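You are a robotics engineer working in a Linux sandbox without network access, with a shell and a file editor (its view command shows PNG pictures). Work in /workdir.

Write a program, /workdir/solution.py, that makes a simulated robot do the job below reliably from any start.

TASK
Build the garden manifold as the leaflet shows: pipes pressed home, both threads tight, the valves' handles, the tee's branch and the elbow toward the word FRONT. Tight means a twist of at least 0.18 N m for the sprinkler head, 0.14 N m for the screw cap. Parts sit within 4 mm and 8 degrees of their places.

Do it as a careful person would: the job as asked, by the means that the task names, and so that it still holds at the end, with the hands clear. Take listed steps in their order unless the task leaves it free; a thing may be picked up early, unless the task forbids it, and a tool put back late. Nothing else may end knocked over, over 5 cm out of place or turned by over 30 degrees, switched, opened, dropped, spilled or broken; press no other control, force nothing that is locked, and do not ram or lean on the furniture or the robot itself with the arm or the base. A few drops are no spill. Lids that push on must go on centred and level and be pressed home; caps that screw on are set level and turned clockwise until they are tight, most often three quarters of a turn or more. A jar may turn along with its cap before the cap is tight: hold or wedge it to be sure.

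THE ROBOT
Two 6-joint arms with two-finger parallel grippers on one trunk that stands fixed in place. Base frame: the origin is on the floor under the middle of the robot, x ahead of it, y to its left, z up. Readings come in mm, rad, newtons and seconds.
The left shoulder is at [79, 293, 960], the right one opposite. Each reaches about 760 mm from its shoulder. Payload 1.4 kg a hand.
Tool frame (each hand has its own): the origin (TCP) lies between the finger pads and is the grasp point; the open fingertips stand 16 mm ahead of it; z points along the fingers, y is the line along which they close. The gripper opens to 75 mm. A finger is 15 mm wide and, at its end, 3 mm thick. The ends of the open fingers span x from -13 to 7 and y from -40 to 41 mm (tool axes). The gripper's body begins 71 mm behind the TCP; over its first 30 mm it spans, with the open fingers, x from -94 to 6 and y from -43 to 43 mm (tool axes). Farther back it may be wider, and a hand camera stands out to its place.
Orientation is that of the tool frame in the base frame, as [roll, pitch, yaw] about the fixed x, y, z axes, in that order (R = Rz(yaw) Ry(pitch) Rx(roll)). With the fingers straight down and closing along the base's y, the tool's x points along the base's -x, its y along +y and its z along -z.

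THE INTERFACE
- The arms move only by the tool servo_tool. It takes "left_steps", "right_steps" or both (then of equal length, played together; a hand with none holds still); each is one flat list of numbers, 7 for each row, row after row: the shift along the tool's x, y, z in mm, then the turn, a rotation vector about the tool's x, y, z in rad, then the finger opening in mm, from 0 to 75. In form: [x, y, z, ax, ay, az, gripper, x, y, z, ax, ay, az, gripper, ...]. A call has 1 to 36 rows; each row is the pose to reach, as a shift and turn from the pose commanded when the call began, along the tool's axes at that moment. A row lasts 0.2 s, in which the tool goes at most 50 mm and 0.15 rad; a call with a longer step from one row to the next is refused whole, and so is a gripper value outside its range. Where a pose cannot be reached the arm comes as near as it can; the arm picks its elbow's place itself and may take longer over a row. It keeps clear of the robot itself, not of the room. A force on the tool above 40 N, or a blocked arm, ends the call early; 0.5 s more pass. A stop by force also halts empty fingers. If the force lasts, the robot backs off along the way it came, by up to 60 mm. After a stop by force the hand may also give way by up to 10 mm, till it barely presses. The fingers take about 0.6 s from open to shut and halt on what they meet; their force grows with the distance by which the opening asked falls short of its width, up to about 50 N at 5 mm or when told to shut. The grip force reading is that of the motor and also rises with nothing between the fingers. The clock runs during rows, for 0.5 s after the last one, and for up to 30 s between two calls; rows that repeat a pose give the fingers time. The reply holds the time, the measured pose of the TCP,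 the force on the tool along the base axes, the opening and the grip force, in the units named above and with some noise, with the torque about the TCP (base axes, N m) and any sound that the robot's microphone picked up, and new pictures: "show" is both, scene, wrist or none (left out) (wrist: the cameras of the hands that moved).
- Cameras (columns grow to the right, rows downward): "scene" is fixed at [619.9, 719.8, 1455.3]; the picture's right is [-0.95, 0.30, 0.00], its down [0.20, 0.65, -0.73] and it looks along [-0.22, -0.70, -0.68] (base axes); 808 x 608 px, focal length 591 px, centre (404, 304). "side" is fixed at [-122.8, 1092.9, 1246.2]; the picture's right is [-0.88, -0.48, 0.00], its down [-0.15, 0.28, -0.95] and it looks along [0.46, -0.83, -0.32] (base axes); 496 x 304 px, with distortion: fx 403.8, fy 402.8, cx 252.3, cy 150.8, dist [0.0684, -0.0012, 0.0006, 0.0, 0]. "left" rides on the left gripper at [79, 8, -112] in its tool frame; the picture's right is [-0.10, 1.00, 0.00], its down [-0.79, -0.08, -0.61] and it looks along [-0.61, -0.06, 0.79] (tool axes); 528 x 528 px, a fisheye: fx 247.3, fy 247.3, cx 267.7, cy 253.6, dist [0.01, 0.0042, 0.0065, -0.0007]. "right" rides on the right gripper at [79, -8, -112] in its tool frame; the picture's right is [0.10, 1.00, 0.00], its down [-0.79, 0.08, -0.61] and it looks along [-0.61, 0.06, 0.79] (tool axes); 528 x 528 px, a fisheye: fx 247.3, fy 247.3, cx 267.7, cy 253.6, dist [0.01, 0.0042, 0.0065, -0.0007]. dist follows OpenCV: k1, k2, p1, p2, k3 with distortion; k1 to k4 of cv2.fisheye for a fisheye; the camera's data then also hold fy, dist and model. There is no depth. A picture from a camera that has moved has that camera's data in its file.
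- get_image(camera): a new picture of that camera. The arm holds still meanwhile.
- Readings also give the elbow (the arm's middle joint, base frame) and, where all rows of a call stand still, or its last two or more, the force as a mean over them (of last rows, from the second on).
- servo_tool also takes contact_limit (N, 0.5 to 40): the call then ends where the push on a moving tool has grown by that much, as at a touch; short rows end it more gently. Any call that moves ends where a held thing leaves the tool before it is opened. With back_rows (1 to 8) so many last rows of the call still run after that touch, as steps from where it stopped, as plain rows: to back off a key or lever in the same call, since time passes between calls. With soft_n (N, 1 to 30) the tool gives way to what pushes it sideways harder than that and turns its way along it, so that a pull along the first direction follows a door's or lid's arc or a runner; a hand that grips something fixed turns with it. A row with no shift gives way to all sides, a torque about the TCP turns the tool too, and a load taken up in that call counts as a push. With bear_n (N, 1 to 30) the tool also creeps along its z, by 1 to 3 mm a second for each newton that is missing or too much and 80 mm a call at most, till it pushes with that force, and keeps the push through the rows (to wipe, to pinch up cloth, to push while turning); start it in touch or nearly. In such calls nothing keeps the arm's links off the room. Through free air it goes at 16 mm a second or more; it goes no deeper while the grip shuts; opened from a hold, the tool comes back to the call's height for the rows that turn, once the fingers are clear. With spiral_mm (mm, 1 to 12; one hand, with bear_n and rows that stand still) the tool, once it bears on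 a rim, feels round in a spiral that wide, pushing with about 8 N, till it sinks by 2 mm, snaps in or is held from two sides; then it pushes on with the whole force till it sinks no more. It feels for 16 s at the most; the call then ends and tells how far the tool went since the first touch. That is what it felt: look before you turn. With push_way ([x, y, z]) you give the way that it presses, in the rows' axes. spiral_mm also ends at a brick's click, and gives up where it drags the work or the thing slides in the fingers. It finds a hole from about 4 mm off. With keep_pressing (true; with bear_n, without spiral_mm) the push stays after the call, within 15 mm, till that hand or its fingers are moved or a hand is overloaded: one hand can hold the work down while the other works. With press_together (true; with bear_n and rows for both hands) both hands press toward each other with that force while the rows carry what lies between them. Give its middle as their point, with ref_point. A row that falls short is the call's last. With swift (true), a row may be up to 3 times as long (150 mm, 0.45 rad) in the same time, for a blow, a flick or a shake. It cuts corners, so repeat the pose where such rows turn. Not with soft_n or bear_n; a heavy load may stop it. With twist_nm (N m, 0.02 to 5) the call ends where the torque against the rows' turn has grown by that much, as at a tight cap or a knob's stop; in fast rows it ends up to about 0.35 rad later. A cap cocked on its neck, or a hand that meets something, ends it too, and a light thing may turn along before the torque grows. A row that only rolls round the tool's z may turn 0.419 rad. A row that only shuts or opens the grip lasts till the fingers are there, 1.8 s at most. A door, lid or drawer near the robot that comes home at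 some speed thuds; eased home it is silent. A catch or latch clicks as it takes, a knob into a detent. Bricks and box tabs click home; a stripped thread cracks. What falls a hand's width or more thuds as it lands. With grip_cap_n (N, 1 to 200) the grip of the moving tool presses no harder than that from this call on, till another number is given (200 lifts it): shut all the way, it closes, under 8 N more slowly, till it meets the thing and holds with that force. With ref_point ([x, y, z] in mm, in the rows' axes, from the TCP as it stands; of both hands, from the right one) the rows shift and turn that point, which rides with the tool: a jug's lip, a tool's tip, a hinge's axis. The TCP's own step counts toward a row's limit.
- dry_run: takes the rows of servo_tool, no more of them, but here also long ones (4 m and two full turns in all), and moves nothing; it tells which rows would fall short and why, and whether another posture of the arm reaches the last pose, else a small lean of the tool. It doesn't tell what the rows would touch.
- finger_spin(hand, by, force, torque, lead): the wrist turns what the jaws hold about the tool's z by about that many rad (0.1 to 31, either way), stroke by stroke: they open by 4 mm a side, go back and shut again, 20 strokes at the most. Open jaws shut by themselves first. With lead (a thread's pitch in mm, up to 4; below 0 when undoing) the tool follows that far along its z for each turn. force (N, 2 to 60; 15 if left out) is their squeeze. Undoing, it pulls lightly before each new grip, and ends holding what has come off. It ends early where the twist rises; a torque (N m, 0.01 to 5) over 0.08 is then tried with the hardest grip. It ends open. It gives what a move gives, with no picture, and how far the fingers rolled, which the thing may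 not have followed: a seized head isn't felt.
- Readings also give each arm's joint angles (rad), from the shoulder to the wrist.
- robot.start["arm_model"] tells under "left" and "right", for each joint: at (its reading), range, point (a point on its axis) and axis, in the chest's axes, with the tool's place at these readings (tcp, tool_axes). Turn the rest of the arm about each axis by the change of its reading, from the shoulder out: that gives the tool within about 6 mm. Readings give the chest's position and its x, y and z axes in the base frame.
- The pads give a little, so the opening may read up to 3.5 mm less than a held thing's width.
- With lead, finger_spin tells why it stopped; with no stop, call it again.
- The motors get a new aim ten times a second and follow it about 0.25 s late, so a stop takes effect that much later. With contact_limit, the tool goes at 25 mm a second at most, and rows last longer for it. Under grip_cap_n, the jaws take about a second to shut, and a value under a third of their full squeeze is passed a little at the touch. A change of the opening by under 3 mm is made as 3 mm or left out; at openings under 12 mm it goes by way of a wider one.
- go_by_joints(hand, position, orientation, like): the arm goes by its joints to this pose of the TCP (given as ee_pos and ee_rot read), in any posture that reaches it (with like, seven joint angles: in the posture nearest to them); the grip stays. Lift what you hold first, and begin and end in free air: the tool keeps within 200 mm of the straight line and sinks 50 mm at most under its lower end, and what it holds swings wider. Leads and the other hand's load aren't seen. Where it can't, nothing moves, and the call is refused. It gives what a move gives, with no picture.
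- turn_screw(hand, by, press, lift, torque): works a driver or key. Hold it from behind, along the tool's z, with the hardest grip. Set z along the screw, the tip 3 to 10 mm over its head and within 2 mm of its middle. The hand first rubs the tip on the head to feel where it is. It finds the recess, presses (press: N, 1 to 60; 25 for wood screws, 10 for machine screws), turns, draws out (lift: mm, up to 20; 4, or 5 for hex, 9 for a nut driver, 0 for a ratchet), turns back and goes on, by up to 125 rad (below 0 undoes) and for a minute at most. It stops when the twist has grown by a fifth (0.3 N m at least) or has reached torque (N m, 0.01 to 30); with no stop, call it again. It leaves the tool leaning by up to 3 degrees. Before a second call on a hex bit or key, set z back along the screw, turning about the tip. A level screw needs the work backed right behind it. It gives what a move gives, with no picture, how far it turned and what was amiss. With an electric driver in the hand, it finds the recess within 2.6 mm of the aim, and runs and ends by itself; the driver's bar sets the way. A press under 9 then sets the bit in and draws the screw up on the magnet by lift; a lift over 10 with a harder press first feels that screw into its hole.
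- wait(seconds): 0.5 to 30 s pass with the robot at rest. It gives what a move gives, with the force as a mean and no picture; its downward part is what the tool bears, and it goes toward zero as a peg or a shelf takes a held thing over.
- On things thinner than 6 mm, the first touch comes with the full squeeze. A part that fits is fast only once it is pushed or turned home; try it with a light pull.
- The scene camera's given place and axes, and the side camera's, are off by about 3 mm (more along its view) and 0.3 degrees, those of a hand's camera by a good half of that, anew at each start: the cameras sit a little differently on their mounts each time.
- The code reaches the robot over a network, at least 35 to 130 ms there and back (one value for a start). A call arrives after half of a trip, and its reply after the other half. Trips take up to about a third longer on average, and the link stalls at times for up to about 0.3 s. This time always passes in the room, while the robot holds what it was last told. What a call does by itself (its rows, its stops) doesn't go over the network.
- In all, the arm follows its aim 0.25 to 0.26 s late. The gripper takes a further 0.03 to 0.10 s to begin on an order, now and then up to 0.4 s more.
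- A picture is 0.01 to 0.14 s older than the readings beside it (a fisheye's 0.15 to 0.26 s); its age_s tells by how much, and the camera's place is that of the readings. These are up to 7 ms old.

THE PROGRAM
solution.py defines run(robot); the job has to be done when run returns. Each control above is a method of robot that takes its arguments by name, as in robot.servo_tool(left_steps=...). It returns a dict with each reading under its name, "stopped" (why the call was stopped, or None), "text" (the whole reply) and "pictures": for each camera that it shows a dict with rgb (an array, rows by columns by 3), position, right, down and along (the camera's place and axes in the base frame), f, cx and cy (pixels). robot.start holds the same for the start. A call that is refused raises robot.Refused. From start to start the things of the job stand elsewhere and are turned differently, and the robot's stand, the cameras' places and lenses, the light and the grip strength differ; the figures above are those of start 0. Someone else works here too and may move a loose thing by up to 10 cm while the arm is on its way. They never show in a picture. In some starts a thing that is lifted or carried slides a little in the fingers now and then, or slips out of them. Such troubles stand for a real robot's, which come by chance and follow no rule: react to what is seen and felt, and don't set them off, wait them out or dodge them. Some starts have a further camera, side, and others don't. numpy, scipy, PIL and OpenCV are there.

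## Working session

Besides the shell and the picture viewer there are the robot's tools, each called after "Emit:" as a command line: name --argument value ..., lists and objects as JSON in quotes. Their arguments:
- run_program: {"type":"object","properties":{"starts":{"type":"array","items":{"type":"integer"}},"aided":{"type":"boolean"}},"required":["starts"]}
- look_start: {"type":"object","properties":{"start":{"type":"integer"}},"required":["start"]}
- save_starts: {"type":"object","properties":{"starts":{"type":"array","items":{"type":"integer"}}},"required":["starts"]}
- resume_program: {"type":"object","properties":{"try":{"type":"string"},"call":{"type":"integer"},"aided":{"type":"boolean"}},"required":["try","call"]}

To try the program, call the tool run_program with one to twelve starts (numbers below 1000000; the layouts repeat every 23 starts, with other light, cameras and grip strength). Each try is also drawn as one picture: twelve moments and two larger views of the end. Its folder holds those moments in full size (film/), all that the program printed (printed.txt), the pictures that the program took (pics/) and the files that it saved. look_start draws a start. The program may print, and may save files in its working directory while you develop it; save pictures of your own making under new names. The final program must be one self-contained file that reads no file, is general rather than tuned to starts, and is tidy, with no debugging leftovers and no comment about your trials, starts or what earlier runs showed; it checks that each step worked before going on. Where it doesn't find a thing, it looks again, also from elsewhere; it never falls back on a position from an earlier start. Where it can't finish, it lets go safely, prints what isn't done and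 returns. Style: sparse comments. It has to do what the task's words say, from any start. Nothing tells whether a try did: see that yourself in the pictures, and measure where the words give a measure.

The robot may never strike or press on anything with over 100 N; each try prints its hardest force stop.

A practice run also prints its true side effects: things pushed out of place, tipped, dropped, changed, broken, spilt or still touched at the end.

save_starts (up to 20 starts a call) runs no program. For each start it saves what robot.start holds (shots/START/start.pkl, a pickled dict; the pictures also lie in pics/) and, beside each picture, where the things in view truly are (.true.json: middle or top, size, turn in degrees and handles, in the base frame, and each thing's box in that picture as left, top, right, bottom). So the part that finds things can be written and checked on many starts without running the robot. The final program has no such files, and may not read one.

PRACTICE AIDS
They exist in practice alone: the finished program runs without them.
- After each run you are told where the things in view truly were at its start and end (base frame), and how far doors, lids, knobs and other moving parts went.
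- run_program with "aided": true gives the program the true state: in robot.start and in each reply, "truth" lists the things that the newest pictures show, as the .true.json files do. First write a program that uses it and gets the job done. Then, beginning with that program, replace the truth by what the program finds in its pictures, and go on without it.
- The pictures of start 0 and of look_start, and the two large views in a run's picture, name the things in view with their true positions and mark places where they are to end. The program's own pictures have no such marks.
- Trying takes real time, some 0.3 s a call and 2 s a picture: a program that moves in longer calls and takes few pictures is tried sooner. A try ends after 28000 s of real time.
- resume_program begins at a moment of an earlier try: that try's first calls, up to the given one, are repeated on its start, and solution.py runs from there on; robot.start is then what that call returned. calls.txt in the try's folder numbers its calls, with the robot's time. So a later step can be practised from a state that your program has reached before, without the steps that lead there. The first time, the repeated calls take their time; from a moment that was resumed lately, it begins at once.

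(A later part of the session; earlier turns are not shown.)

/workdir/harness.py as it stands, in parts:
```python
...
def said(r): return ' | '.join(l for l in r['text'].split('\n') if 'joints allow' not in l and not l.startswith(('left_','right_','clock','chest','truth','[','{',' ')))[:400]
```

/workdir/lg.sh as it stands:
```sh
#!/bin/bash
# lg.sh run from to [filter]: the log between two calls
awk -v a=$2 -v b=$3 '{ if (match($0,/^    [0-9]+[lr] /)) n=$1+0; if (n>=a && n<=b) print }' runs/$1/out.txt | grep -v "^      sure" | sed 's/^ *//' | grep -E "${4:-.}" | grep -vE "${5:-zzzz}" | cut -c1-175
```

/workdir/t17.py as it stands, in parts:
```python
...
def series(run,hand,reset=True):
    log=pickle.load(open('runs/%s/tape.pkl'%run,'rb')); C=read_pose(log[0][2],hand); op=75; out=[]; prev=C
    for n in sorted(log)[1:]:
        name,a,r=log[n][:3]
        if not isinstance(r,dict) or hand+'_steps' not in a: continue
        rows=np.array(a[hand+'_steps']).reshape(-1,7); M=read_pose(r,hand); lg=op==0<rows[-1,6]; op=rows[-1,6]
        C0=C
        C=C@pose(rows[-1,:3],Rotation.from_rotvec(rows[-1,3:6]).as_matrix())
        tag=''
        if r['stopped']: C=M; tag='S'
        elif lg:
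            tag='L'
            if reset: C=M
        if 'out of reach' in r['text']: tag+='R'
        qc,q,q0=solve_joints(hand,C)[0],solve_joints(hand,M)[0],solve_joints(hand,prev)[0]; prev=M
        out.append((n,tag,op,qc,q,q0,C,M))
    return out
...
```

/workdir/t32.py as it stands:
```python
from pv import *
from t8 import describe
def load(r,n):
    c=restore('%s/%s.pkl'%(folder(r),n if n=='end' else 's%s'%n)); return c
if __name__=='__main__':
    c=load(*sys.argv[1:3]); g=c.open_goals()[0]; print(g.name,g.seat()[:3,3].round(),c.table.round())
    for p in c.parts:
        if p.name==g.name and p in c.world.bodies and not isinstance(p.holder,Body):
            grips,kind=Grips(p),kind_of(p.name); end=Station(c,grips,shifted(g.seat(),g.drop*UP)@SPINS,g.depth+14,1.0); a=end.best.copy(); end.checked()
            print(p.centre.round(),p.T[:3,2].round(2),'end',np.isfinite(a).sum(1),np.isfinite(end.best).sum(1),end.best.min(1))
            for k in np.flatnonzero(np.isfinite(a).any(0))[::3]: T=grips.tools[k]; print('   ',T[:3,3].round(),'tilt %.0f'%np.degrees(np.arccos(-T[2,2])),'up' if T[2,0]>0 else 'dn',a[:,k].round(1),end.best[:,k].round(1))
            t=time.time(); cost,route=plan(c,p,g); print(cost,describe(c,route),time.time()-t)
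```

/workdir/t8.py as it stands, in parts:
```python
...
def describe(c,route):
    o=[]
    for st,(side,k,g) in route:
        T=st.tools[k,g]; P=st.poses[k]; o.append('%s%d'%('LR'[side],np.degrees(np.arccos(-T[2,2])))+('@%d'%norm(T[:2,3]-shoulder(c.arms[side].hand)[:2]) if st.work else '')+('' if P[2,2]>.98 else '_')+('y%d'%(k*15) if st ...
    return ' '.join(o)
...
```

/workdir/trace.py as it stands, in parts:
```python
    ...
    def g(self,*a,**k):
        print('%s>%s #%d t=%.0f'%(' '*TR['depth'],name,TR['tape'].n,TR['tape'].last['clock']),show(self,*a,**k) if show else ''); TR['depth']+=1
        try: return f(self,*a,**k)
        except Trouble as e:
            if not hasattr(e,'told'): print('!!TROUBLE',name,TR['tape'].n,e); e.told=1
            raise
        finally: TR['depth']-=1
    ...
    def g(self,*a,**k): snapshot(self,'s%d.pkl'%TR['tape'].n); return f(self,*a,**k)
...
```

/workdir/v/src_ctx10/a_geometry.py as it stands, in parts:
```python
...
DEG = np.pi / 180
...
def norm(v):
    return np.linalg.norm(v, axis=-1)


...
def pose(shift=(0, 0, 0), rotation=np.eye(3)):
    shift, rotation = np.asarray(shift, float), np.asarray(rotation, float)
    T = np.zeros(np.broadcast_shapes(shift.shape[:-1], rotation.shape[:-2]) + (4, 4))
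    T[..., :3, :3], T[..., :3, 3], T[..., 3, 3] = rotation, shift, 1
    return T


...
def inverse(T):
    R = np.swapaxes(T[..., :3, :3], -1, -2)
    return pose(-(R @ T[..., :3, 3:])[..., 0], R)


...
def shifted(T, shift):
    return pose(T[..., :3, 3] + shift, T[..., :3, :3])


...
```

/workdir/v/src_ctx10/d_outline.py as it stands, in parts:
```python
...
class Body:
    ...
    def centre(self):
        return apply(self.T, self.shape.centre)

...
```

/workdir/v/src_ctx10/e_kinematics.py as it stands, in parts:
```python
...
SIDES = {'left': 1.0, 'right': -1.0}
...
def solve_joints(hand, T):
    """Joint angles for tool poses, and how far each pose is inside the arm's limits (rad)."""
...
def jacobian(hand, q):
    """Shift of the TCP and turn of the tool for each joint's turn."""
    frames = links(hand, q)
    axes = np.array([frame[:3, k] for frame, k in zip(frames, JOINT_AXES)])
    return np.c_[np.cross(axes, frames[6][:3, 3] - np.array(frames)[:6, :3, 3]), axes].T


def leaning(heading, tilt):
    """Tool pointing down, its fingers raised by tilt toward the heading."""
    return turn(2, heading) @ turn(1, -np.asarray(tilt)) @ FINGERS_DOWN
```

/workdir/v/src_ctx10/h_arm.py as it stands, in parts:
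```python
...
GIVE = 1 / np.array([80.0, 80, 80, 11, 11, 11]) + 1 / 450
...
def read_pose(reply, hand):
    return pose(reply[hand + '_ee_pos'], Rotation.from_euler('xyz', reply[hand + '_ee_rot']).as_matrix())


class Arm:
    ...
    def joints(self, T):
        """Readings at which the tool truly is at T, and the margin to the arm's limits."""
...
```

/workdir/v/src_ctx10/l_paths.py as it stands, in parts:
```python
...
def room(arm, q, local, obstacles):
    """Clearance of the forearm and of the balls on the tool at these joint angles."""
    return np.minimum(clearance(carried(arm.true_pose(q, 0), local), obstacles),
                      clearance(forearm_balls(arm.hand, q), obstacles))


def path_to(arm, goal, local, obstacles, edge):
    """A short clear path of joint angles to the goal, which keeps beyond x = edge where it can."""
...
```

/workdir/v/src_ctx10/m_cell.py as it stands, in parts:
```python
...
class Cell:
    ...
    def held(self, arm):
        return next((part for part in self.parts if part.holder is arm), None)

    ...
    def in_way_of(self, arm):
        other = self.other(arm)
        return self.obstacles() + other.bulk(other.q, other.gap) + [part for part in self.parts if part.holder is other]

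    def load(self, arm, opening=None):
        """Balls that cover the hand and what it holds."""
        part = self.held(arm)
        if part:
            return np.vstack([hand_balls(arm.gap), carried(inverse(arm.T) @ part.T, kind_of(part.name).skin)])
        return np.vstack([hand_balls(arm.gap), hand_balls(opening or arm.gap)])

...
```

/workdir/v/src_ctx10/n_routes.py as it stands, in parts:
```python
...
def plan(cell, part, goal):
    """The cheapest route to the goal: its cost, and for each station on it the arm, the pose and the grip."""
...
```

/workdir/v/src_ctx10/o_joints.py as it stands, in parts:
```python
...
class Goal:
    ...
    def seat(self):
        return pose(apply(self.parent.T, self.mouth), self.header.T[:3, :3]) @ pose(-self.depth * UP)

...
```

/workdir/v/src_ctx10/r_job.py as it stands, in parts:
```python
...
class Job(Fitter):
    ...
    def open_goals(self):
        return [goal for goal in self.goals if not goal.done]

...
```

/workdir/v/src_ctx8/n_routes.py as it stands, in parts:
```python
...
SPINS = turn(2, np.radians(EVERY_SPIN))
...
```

View /workdir/v/a.png

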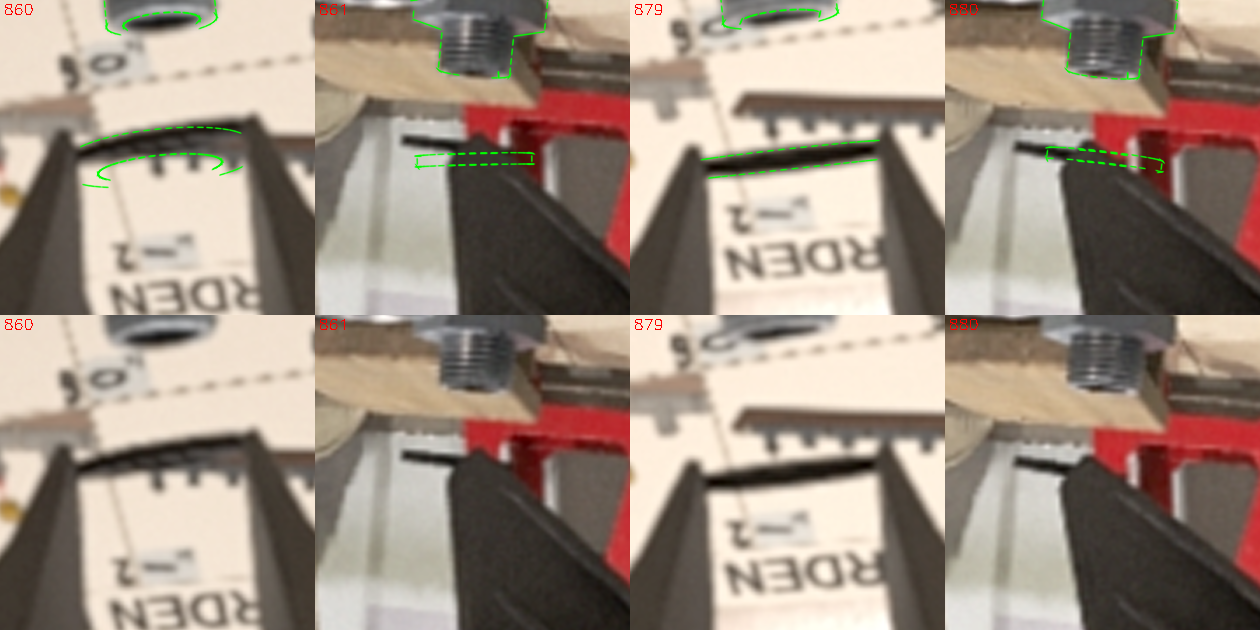

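```bash
cd /workdir && export OMP_NUM_THREADS=1 OPENBLAS_NUM_THREADS=1; cat > t37.py <<'E'
from pv import *
import re,collections
C=collections.Counter(); ex={}
for r in sorted(x for x in os.listdir('runs') if x.startswith(('027','028'))):
    log=pickle.load(open('runs/%s/tape.pkl'%r,'rb'))
    for n,e in log.items():
        if isinstance(e[2],dict) and 'text' in e[2]:
            for l in e[2]['text'].split('\n'):
                if l.startswith(('left_','right_','clock','chest','truth','[','{',' ')): continue
                k=re.sub(r'-?[\d.]+','#',l).replace('left','H').replace('right','H')[:230]; C[k]+=1; ex[k]=(r,n,bool(e[2]['stopped']))
for k,v in C.most_common(40): print(v,k,ex[k])
E
python t37.py; ./lg.sh 028_start89 940 975 | cut -c1-150 | tail -22
```

```text
9367 H joints allow a turn about the tool's z of: [#, #] ('028_start89', 1193, False)
1550 stops so far: # ('028_start77', 1041, False)
1179 stops so far: #, the hardest at # N ('028_start80', 921, False)
56 heard: snap ('028_start89', 1008, False)
45 H hand out of reach, approached as far as the arm can: row # (row #: the arm would meet the other arm; short by # mm and # rad) ('028_start80', 389, False)
26 stopped in row # (H hand): the torque grew by the amount asked; the commanded pose is now the measured one ('027_start60', 132, True)
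8 stopped in row # (H hand): the arm was blocked; the commanded pose is now the measured one ('028_start77', 408, True)
4 H hand out of reach, approached as far as the arm can: row # (row #: the arm can't take that pose from this posture; short by # mm and # rad) ('027_start60', 521, False)
3 stopped in row # (H hand): the arm was blocked (hand on something outside); the commanded pose is now the measured one ('027_start51', 352, True)
3 heard: thud ('028_start80', 900, True)
3 stopped in row # (H hand): the force on the tool passed its limit at # N (the readings are from after the stop); the commanded pose is now the measured one ('028_start80', 682, True)
2 H hand out of reach, approached as far as the arm can: row # (row #: the arm would meet the robot's body; short by # mm and # rad) ('028_start80', 396, False)
2 the H forearm leant on something, up to # N ('028_start89', 963, False)
1 heard: thud, thud ('028_start74', 1046, False)
1 stopped in row # (H hand): the held thing H the tool; the commanded pose is now the measured one ('028_start80', 900, True)
962l travel<reach_for g36.9 F(-1 -0 2) Tz0.01 s45 T(122.6 -171.0 172.1) t3 y-123.0
963l _go2<reach_for g36.9 F(-1 0 1) Tz0.04 s51 T(128.7 -168.9 172.1) t0 y168.0
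964l _go2<close_in g36.7 F(-1 0 4) Tz0.03 s52 T(128.7 -169.0 172.1) t0 y168.0
965l _go2<close_in g36.7 F(-1 1 2) Tz0.00 s53 T(128.7 -169.1 172.1) t0 y168.0
966l _go2<close_in g36.9 F(-1 1 1) Tz-0.01 s54 T(130.7 -170.1 172.0) t1 y168.0
967l pinch<grasp g20.9 F(-1 0 1) Tz-0.01
968l pinch<grasp g20.9 F(-2 1 2) Tz0.02
969l _go2<take g20.9 F(-0 0 -1) Tz-0.02
970l watch<take g20.9 F(0 -0 -1) Tz-0.03 hand(7.7 0.1 10.2) s68 T(132.1 -173.4 147.0) t0 y167.0
>enter #970 t=2190 
!!TROUBLE enter 970 no clear way for the left arm
>recover #970 t=2190 
>enter #970 t=2190 
!!TROUBLE enter 970 no clear way for the left arm
>recover #970 t=2190 
>put_away #970 t=2190 
>set_down #970 t=2190 stub pipe L at(387 171 731) axis(-0.0 -1.0 0.0) tilt14 reach368 grip(-8 -0 41) cost0.3 play16
971l travel<set_down g20.9 F(-2 1 2) Tz0.03
972l watch<set_down g20.9 F(-2 1 1) Tz0.04 hand(7.8 -0.0 10.2) s69 T(132.9 -39.9 152.9) t0 y167.0
973l _go2<set_down g20.9 F(1 -0 0) Tz0.01 hand(7.7 0.0 10.3) s68 T(132.8 -40.7 178.1) t0 y167.0
974l touch<set_down g20.9 F(-2 -1 3) Tz0.06
975l let_go<set_down g36.9 F(-0 -1 0) Tz0.03
```

```bash
cd /workdir && export OMP_NUM_THREADS=1 OPENBLAS_NUM_THREADS=1; ./lg.sh 028_start80 390 400 | cut -c1-150; cat > t38.py <<'E'
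from t32 import *
c=load('028_start89',970); g=c.open_goals()[0]; arm=c.arms[0]; p=c.held(arm); print(arm.T[:3,3].round(),arm.q,c.arms[1].T[:3,3].round(),c.parked)
cost,route=plan(c,p,g); print(cost,describe(c,route)); st,(side,k,gr)=route[0]
T=shifted(g.seat()@SPINS[k],[0,0,g.depth+24])@inverse(p.T)@arm.T; q,m=arm.joints(T); print(T[:3,3].round(),q,m)
for o in c.in_way_of(arm):
    d=room(arm,np.array([arm.q,q]),c.load(arm),[o])
    if d.min()<24: print(o.name,o.centre.round(),d)
try: print(path_to(arm,q,c.load(arm),c.in_way_of(arm),0))
except NoWay as e: print(e)
c=load('028_start74','end'); arm=c.arms[1]; print(arm.T[:3,3].round(),arm.q,arm.gap,c.arms[0].T[:3,3].round(),c.parked,len(c.zones))
T=pose([270,-450,1030])@leaning(0,10*DEG); q,m=arm.joints(T)
for o in c.in_way_of(arm):
    d=room(arm,np.array([arm.q,q]),c.load(arm),[o])
    if d.min()<24: print(o.name,o.centre.round(),d)
try: print(path_to(arm,q,c.load(arm),c.in_way_of(arm),0))
except NoWay as e: print(e)
log=pickle.load(open('runs/028_start80/tape.pkl','rb'))
for n in (395,396,397): r=log[n][2]; print(n,r['left_ee_pos'],r['left_ee_rot'],r['left_joint angles'],r['left_elbow'],said(r))
E
python t38.py; ./lg.sh 028_start74 1050 1062 | cut -c1-150 | head -30
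```

```text
390l _go2<enter g20.8 F(1 -2 -1) Tz0.00 miss(0.4 -1.2 39.3) lean0.3
!!TROUBLE enter 390 the short pipe does not go into its place
>recover #390 t=974 
>find_header #390 t=974 
392l travel<park g20.8 F(1 1 1) Tz0.05
393r travel<park g74.6 F(0 0 0) Tz0.02
394l travel<find_header g20.8 F(-2 1 -1) Tz-0.01 hand(-21.0 0.3 24.8) s21 T(0.7 2.1 -1.8) t104 y-42.0
395l travel<park g20.8 F(2 1 0) Tz0.04
396r travel<find_header g74.6 F(-0 -0 1) Tz0.02 hand(-21.0 0.3 24.8) s0 T(-2.6 -1.5 -3.3) t120 y-21.0
397r travel<find_header g74.6 F(-0 1 1) Tz-0.02 hand(-21.0 0.3 24.8) s0 T(-3.6 -1.5 -4.3) t120 y-21.0
>inspect #397 t=1012 
>put_away #397 t=1012 
>set_down #397 t=1012 short pipe L at(437 140 720) axis(0.0 0.0 1.0) tilt52 reach409 grip(7 -0 72) cost0.5 play16
398r travel<park g74.6 F(2 -0 2) Tz-0.03
400l travel<set_down g20.8 F(0 0 0) Tz0.03
[392. 265. 771.] [-0.4   0.83  1.74  0.75  0.58 -0.24] [ 271. -449. 1028.] {<dev.Arm object at 0x7fd8bc621090>}
2.263234565604975 L74@573
[ 499.  -69. 1004.] [-0.75  0.38  1.81 -0.37  0.19  0.04] 1.1668854599676595
pipe board [463. 326. 732.] [14.18 25.  ]
stub pipe [506.  98. 911.] [-22.22  25.  ]
header [504.  13. 766.] [20.56 25.  ]
adaptor [505. 183. 884.] [ 9.44 25.  ]
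blue valve [497.  97. 864.] [-28.75  25.  ]
tee [492. -73. 899.] [25.   23.92]
washer [505. 182. 895.] [12.7 25. ]
long pipe [504. 183. 826.] [ 9.62 25.  ]
short pipe [505.  98. 809.] [-1.41 25.  ]
sprinkler head [505. 182. 919.] [13.29 25.  ]
[[-0.09  0.11  1.86  0.56 -0.03 -0.04]
 [-0.77  0.16  1.84 -0.18  0.22  0.04]
 [-0.75  0.38  1.81 -0.37  0.19  0.04]]
[ 391. -128.  841.] [ 0.7   0.15  2.63 -0.62 -0.55 -0.36] 75.0 [ 271.  450. 1029.] {<dev.Arm object at 0x7fd8bc621950>} 4
red valve [420. -52. 865.] [13.22 25.  ]
short pipe [412. -54. 810.] [22.1 25. ]
stub pipe [414. -54. 912.] [18.24 25.  ]
surroundings [ 12.   0. 510.] [17.21 25.  ]
[[ 0.7  -0.05  2.55 -0.34 -0.55 -0.36]
 [ 0.7  -0.26  2.24  0.19 -0.55 -0.36]
 [-0.6  -0.08  1.68  1.35  0.06  0.6 ]]
395 [265.7, 450.0, 1034.5] [3.131, 0.166, -3.135] [-0.59, -0.038, 0.0, 1.628, 1.407, 1.489, -0.576] [67.9, 306.1, 1223.8] 
396 [265.4, 450.1, 1034.3] [3.133, 0.166, -3.133] [-0.592, -0.038, 0.0, 1.63, 1.407, 1.489, -0.576] [67.9, 306.1, 1223.8] right hand out of reach, approached as far as the arm can: row 18 (row 18: the arm would meet the robot's body; short by 5.0 mm and 0.017 rad)
397 [265.1, 449.9, 1034.1] [3.133, 0.164, -3.133] [-0.592, -0.038, 0.0, 1.63, 1.407, 1.489, -0.576] [67.8, 305.1, 1223.9] 
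1050r travel<park g42.1 F(-1 -1 1) Tz-0.01 miss(-0.7 -0.1 -22.0) lean1.1 askew-45.3
1051l travel<find_header g74.8 F(-0 3 0) Tz-0.01
>inspect #1051 t=2370 
1052l travel<look_at g74.8 F(1 -0 1) Tz0.03 miss(-0.5 -0.2 -22.0) lean0.9 askew-45.3 s0 T(86.5 72.2 -213.8) t90 y-42.0 |0 T(-1.6 0.6 0.4) t0 y109.0
1053l travel<park g74.8 F(-1 0 -1) Tz-0.02 miss(-0.5 -0.2 -22.0) lean0.9 askew-45.3
1054r travel<look_at g75.0 F(0 -0 2) Tz-0.01 miss(-0.8 -0.1 -22.1) lean1.0 askew-45.6 s5 T(87.5 69.8 -213.9) t90 y-42.0 |76 T(0.5 -1.8 0.1) t0 y109.0
fitted elbow True sure -19 miss (-0.8 -0.1 -22.1) askew -45.6  T(87.5 69.8 -213.9) t90 y-42.0 |  T(0.5 -1.8 0.1) t0 y109.0
fitted red valve True sure 48 miss (-0.3 0.0 -23.8) askew 0.6  T(1.2 -1.3 0.6) t0 y109.0 |  T(0.5 -1.8 0.1) t0 y109.0
>press_home #1054 t=2387 
>regrip #1054 t=2387 
>grab #1054 t=2387 elbow R at(413 -54 921) axis(0.0 -0.0 1.0) tilt14 reach430 grip(0 0 24) cost0.5 play16
>reach_for #1054 t=2387 
1055r travel<reach_for g43.0 F(-2 -2 -2) Tz-0.02 miss(1.2 1.4 -22.1) lean0.8 askew-48.3 s6 T(85.0 68.7 -213.8) t90 y-42.0 |15 T(0.5 -1.1 0.2) t0 y109.
!!TROUBLE reach_for 1055 the elbow is not where it was
>recover #1055 t=2398 
>find_header #1055 t=2398 
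1056r travel<park g43.0 F(1 -0 1) Tz0.03 miss(1.2 1.4 -22.1) lean0.8 askew-48.3
1057l travel<find_header g74.8 F(-1 -0 -0) Tz0.00
>inspect #1057 t=2408 
1058l travel<look_at g74.8 F(-0 -0 1) Tz0.01 miss(1.4 1.4 -22.1) lean0.7 askew-48.2 s0 T(84.5 70.7 -213.5) t90 y-42.0 |0 T(-1.5 0.5 0.5) t0 y109.0
1059l travel<park g74.8 F(-0 -1 -1) Tz0.02 miss(1.4 1.4 -22.1) lean0.7 askew-48.2
1060r travel<look_at g75.0 F(0 -0 1) Tz-0.02 miss(2.3 1.0 -22.1) lean0.9 askew-48.6 s7 T(84.9 69.3 -214.2) t90 y-42.0 |76 T(0.1 -0.9 0.1) t0 y109.0
fitted elbow False sure -19 miss (2.3 1.0 -22.1) askew -48.6  T(84.9 69.3 -214.2) t90 y-42.0 |  T(0.1 -0.9 0.1) t0 y109.0
fitted red valve True sure 48 miss (-0.2 0.1 -23.8) askew 0.5  T(0.9 -0.4 0.6) t0 y109.0 |  T(0.1 -0.9 0.1) t0 y109.0
>seek #1060 t=2425 
>search 1060 ['elbow'] [[292.0, -194.0], [562.0, 76.0]]
1061r travel<look_at g75.0 F(0 0 1) Tz0.03
1062r travel<look_at g75.0 F(0 -1 1) Tz-0.01
find elbow(509 9)31
find elbow(509 9)31
```

```bash
cd /workdir && export OMP_NUM_THREADS=1 OPENBLAS_NUM_THREADS=1; cat > t39.py <<'E'
# wrench reading against the command's lead, from the start till the first reset
from pv import *
rows=[]
for r in sorted(x for x in os.listdir('runs') if x.startswith('028')):
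    log=pickle.load(open('runs/%s/tape.pkl'%r,'rb')); cmd={h:read_pose(log[0][2],h) for h in SIDES}; op={h:75 for h in SIDES}; ok={h:True for h in SIDES}
    for n in range(1,len(log)):
        a,rep=log[n][1],log[n][2]
        if not isinstance(rep,dict): continue
        h=[k[:-6] for k in a if k.endswith('_steps')][0]; s=np.array(a[h+'_steps']).reshape(-1,7)[-1]
        if rep['stopped'] or op[h]==0<s[6] or 'out of reach' in rep['text']: ok[h]=False
        op[h]=s[6]; cmd[h]=cmd[h]@pose(s[:3],Rotation.from_rotvec(s[3:6]).as_matrix())
        if ok[h]:
            q=solve_joints(h,read_pose(rep,h))[0]; c=solve_joints(h,cmd[h])[0]; J=jacobian(h,q); tau=J[:3].T@rep[h+'_wrist_force']/1000+J[3:].T@rep[h+'_wrist_torque']
            rows.append((r,h,c-q,-tau*GIVE,norm(rep[h+'_wrist_force'])))
for r in sorted(set((x[0],x[1]) for x in rows)):
    D=np.array([x[2] for x in rows if x[:2]==r]); P=np.array([x[3] for x in rows if x[:2]==r])
    if len(D)<25: continue
    k=np.array([np.polyfit(P[:,j],D[:,j],1) for j in range(6)]); print(r[0][9:],r[1][0],len(D),'slope',k[:,0].round(2),'off',np.degrees(k[:,1]).round(2),'res',np.degrees((D-P*k[:,0]-k[:,1]).std(0)).round(2),'sd',np.degrees(D.std(0)).round(2))
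E
python t39.py; python - <<'E'
import pickle
log=pickle.load(open('/workdir/runs/028_start80/tape.pkl','rb'))
for n in (395,396,397): r=log[n][2]; print(n,r['right_ee_pos'],r['right_ee_rot'],r['right_joint angles'],r['right_elbow'],len(log[n][1].get('right_steps',[]))/7)
E
```

```text
69 l 40 slope [ 0.03  0.24  0.91  0.04 -0.11  0.18] off [-0.1   0.33 -0.08 -0.05 -0.12 -0.02] res [0.18 0.74 0.45 0.54 0.39 0.23] sd [0.18 0.75 0.58 0.55 0.4  0.23]
69 r 51 slope [ 0.05  0.66  0.84 -0.03  0.02  0.57] off [ 0.01  0.34  0.   -0.21  0.11 -0.01] res [0.15 0.72 0.45 0.57 0.42 0.27] sd [0.15 0.81 0.59 0.57 0.42 0.31]
72 l 39 slope [ 0.04 -0.26  0.95 -0.   -0.23  0.06] off [ 0.01  0.38  0.12 -0.3  -0.   -0.04] res [0.17 0.65 0.4  0.64 0.33 0.31] sd [0.17 0.66 0.53 0.64 0.36 0.31]
72 r 44 slope [ 0.25  0.52  0.66  0.   -0.08  0.51] off [-0.09  0.2  -0.05 -0.13  0.03 -0.01] res [0.16 0.69 0.4  0.41 0.35 0.25] sd [0.17 0.76 0.53 0.41 0.35 0.28]
74 l 31 slope [ 0.42  0.14  0.78 -0.04  0.18  0.64] off [-0.09  0.44 -0.17 -0.18 -0.11 -0.31] res [0.17 0.52 0.37 0.53 0.5  0.43] sd [0.19 0.53 0.54 0.53 0.52 0.47]
74 r 30 slope [ 0.37  0.54  0.84 -0.03 -0.03  0.08] off [ 0.01  0.02  0.08 -0.24 -0.06 -0.02] res [0.22 0.79 0.36 0.49 0.37 0.33] sd [0.23 0.85 0.53 0.49 0.37 0.33]
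77 l 36 slope [ 0.2   0.1   1.04 -0.13  0.    0.79] off [-0.03  0.25 -0.16 -0.07 -0.08 -0.08] res [0.15 0.72 0.41 0.52 0.28 0.31] sd [0.16 0.72 0.57 0.55 0.28 0.37]
77 r 34 slope [-0.07  0.56  0.75 -0.06 -0.05  0.45] off [-0.04  0.07  0.09 -0.16 -0.05 -0.01] res [0.22 0.66 0.42 0.46 0.41 0.35] sd [0.22 0.71 0.5  0.47 0.41 0.36]
80 l 55 slope [ 0.07  0.14  0.97 -0.01 -0.16  0.39] off [-0.    0.44 -0.15 -0.1  -0.12 -0.1 ] res [0.23 0.69 0.39 0.45 0.41 0.32] sd [0.23 0.69 0.57 0.45 0.42 0.34]
80 r 41 slope [ 0.22  0.63  1.05 -0.11 -0.05  0.38] off [-0.06  0.32  0.04 -0.21  0.12 -0.08] res [0.18 0.65 0.37 0.44 0.37 0.32] sd [0.19 0.71 0.55 0.48 0.37 0.33]
83 l 43 slope [ 0.24  0.45  1.07 -0.08 -0.11  0.33] off [ 0.01  0.23  0.11 -0.18 -0.07 -0.09] res [0.22 0.68 0.53 0.5  0.4  0.29] sd [0.22 0.7  0.65 0.51 0.41 0.3 ]
83 r 42 slope [ 0.27  0.63  0.83 -0.07 -0.02  0.45] off [ 0.05 -0.12  0.22 -0.19  0.01 -0.15] res [0.22 0.72 0.39 0.45 0.29 0.25] sd [0.22 0.77 0.51 0.46 0.29 0.27]
85 l 40 slope [ 0.42 -0.32  1.1  -0.09 -0.45  0.59] off [-0.03  0.42 -0.04 -0.21 -0.04  0.04] res [0.18 0.66 0.43 0.38 0.41 0.31] sd [0.21 0.66 0.62 0.41 0.5  0.38]
85 r 52 slope [ 0.22  0.54  0.85 -0.03 -0.08  0.26] off [-0.02  0.41 -0.07 -0.13 -0.04 -0.04] res [0.15 0.72 0.53 0.51 0.28 0.23] sd [0.16 0.8  0.64 0.51 0.28 0.23]
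89 l 36 slope [ 0.22  0.57  0.92 -0.04  0.18  0.3 ] off [-0.    0.21 -0.01 -0.19 -0.06  0.01] res [0.2  0.7  0.47 0.45 0.38 0.29] sd [0.2  0.72 0.57 0.46 0.39 0.29]
89 r 32 slope [ 0.45  0.31  1.05 -0.03 -0.07  0.67] off [-0.02  0.25 -0.12 -0.1   0.08 -0.02] res [0.19 0.65 0.31 0.47 0.34 0.35] sd [0.21 0.67 0.58 0.48 0.35 0.38]
395 [277.6, -448.7, 1027.1] [3.084, 0.202, 3.126] [-0.609, -0.002, 0.0, 1.623, 1.386, 1.41, -0.588] [76.0, -311.0, 1223.9] 0.0
396 [322.7, -5.0, 878.5] [3.119, 0.969, -3.112] [1.089, 0.22, 0.0, 2.225, 0.054, 2.358, 0.773] [96.1, -231.0, 1218.3] 21.0
397 [497.0, -20.5, 928.2] [3.086, 0.441, -2.829] [0.567, 0.763, 0.0, 0.997, 0.941, 1.623, 0.229] [231.0, -191.0, 1151.0] 18.0
```

```bash
cd /workdir && export OMP_NUM_THREADS=1 OPENBLAS_NUM_THREADS=1; cat src/a_geometry.py; grep -h "   fitted" runs/028*/out.txt | python -c "
import sys,re,collections,numpy as np
D=collections.defaultdict(list)
for l in sys.stdin:
    m=re.match(r'\s+fitted (.*) (True|False) sure (-?\d+)',l); D[m[1]].append(int(m[3]))
for k,v in D.items(): print(k,sorted(v)[:10],np.median(v),len(v))
"; sed -n 1,45p runs/028_start80/out.txt | grep -E "find |searched" | cut -c1-330
```

```text
from contextlib import suppress
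from copy import copy
from functools import lru_cache
from itertools import product

import cv2
import numpy as np
from scipy.linalg import block_diag
from scipy.sparse.csgraph import dijkstra
from scipy.spatial import ConvexHull
from scipy.spatial.transform import Rotation

UP = np.array([0.0, 0.0, 1.0])
DEG = np.pi / 180


class Trouble(Exception):
    """A step has not worked."""


class NoWay(Trouble):
    """An arm cannot get to a pose, and has not moved."""


# ---------------------------------------------------------------- rigid poses (4 x 4, mm)

def unit(v):
    v = np.asarray(v, float)
    return v / np.maximum(np.linalg.norm(v, axis=-1, keepdims=True), 1e-12)


def norm(v):
    return np.linalg.norm(v, axis=-1)


def dot(a, b):
    return np.einsum('...i,...i->...', a, b)


def wrap(angle):
    return (angle + np.pi) % (2 * np.pi) - np.pi


def pose(shift=(0, 0, 0), rotation=np.eye(3)):
    shift, rotation = np.asarray(shift, float), np.asarray(rotation, float)
    T = np.zeros(np.broadcast_shapes(shift.shape[:-1], rotation.shape[:-2]) + (4, 4))
    T[..., :3, :3], T[..., :3, 3], T[..., 3, 3] = rotation, shift, 1
    return T


def turn(axis, angle):
    """Pose turned about axis 0, 1 or 2; angle may be an array."""
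    angle = np.asarray(angle, float)
    T = np.zeros(angle.shape + (4, 4)) + np.eye(4)
    i, j = (axis + 1) % 3, (axis + 2) % 3
    T[..., i, i] = T[..., j, j] = np.cos(angle)
    T[..., j, i], T[..., i, j] = np.sin(angle), -np.sin(angle)
    return T


def inverse(T):
    R = np.swapaxes(T[..., :3, :3], -1, -2)
    return pose(-(R @ T[..., :3, 3:])[..., 0], R)


def apply(T, points):
    return np.asarray(points, float) @ np.swapaxes(T[..., :3, :3], -1, -2) + (
        T[..., None, :3, 3] if T.ndim > 2 else T[:3, 3])


def nudged(T, step):
    """T shifted by step[:3] and turned about its own origin by step[3:], in base axes."""
    return pose(T[..., :3, 3] + step[:3], Rotation.from_rotvec(step[3:]).as_matrix() @ T[..., :3, :3])


def offset(T, start):
    """The step that nudges start into T."""
    return np.r_[T[:3, 3] - start[:3, 3], Rotation.from_matrix(T[:3, :3] @ start[:3, :3].T).as_rotvec()]


def shifted(T, shift):
    return pose(T[..., :3, 3] + shift, T[..., :3, :3])


def angle_between(a, b):
    return np.arccos(np.clip(dot(unit(a), unit(b)), -1, 1))
screw cap [22, 22, 25, 27, 28, 30, 32, 33, 34, 34] 34.0 17
long pipe [25, 26, 26, 31, 32, 34, 34, 36, 36, 37] 35.0 14
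short pipe [32, 33, 33, 35, 38, 39, 42, 43, 43, 44] 42.5 14
adaptor [40, 40, 42, 43, 43, 48, 48, 48, 50, 50] 50.0 20
blue valve [35, 43, 45, 46, 50, 50, 51, 52, 52, 52] 52.0 18
red valve [33, 39, 45, 45, 46, 48, 48, 52, 55, 56] 47.0 10
tee [32, 33, 35, 45, 47, 50, 62] 45.0 7
washer [2, 35, 37, 42, 44, 46] 39.5 6
sprinkler head [38, 39, 44, 46, 47, 48, 50] 46.0 7
stub pipe [28, 31, 33, 33, 36, 37, 44, 45, 46] 36.0 9
hose tail [52, 54, 59, 59, 59, 60, 60, 60, 60, 60] 60.0 15
elbow [-19, -19, -16, 30, 42] -16.0 5
stop end [55, 57] 56.0 2
   find long (578 300)29 long (616 362)29 stub (489 372)24 short(535 299)15 short(553 367)16 stub (451 309)26 stub (426 376)22
   find stub (490 371)27 stub (427 376)25 short(535 300)18 short(553 366)15
  searched 35s 14 missing [] long (577 301 787); long (615 362 787); short(535 300 739)(0.3 0.9 0.0); short(553 366 769); stub (452 310 760); stub (490 371 760); stub (427 376 760)
   find blue (601 -309)47 red v(599 -364)44 tee(594 -419)58 hose (516 -336)40 sprin(432 -377)38 elbow(500 -390)30 adapt(472 -208)51 stop (514 -446)36 washe(424 -307)22 screw(455 -453)32
   find sprin(431 -377)41 adapt(472 -208)54 washe(424 -307)25
  searched 103s 26 missing [] screw(455 -453 739); adapt(472 -208 743); blue (600 -309 767); red v(599 -364 768); tee(594 -419 768); washe(424 -307 738); sprin(431 -377 744)(0.9 0.2 -0.2); hose (515 -335 756); elbow(500 -390 756); stop (514 -445 744)
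```

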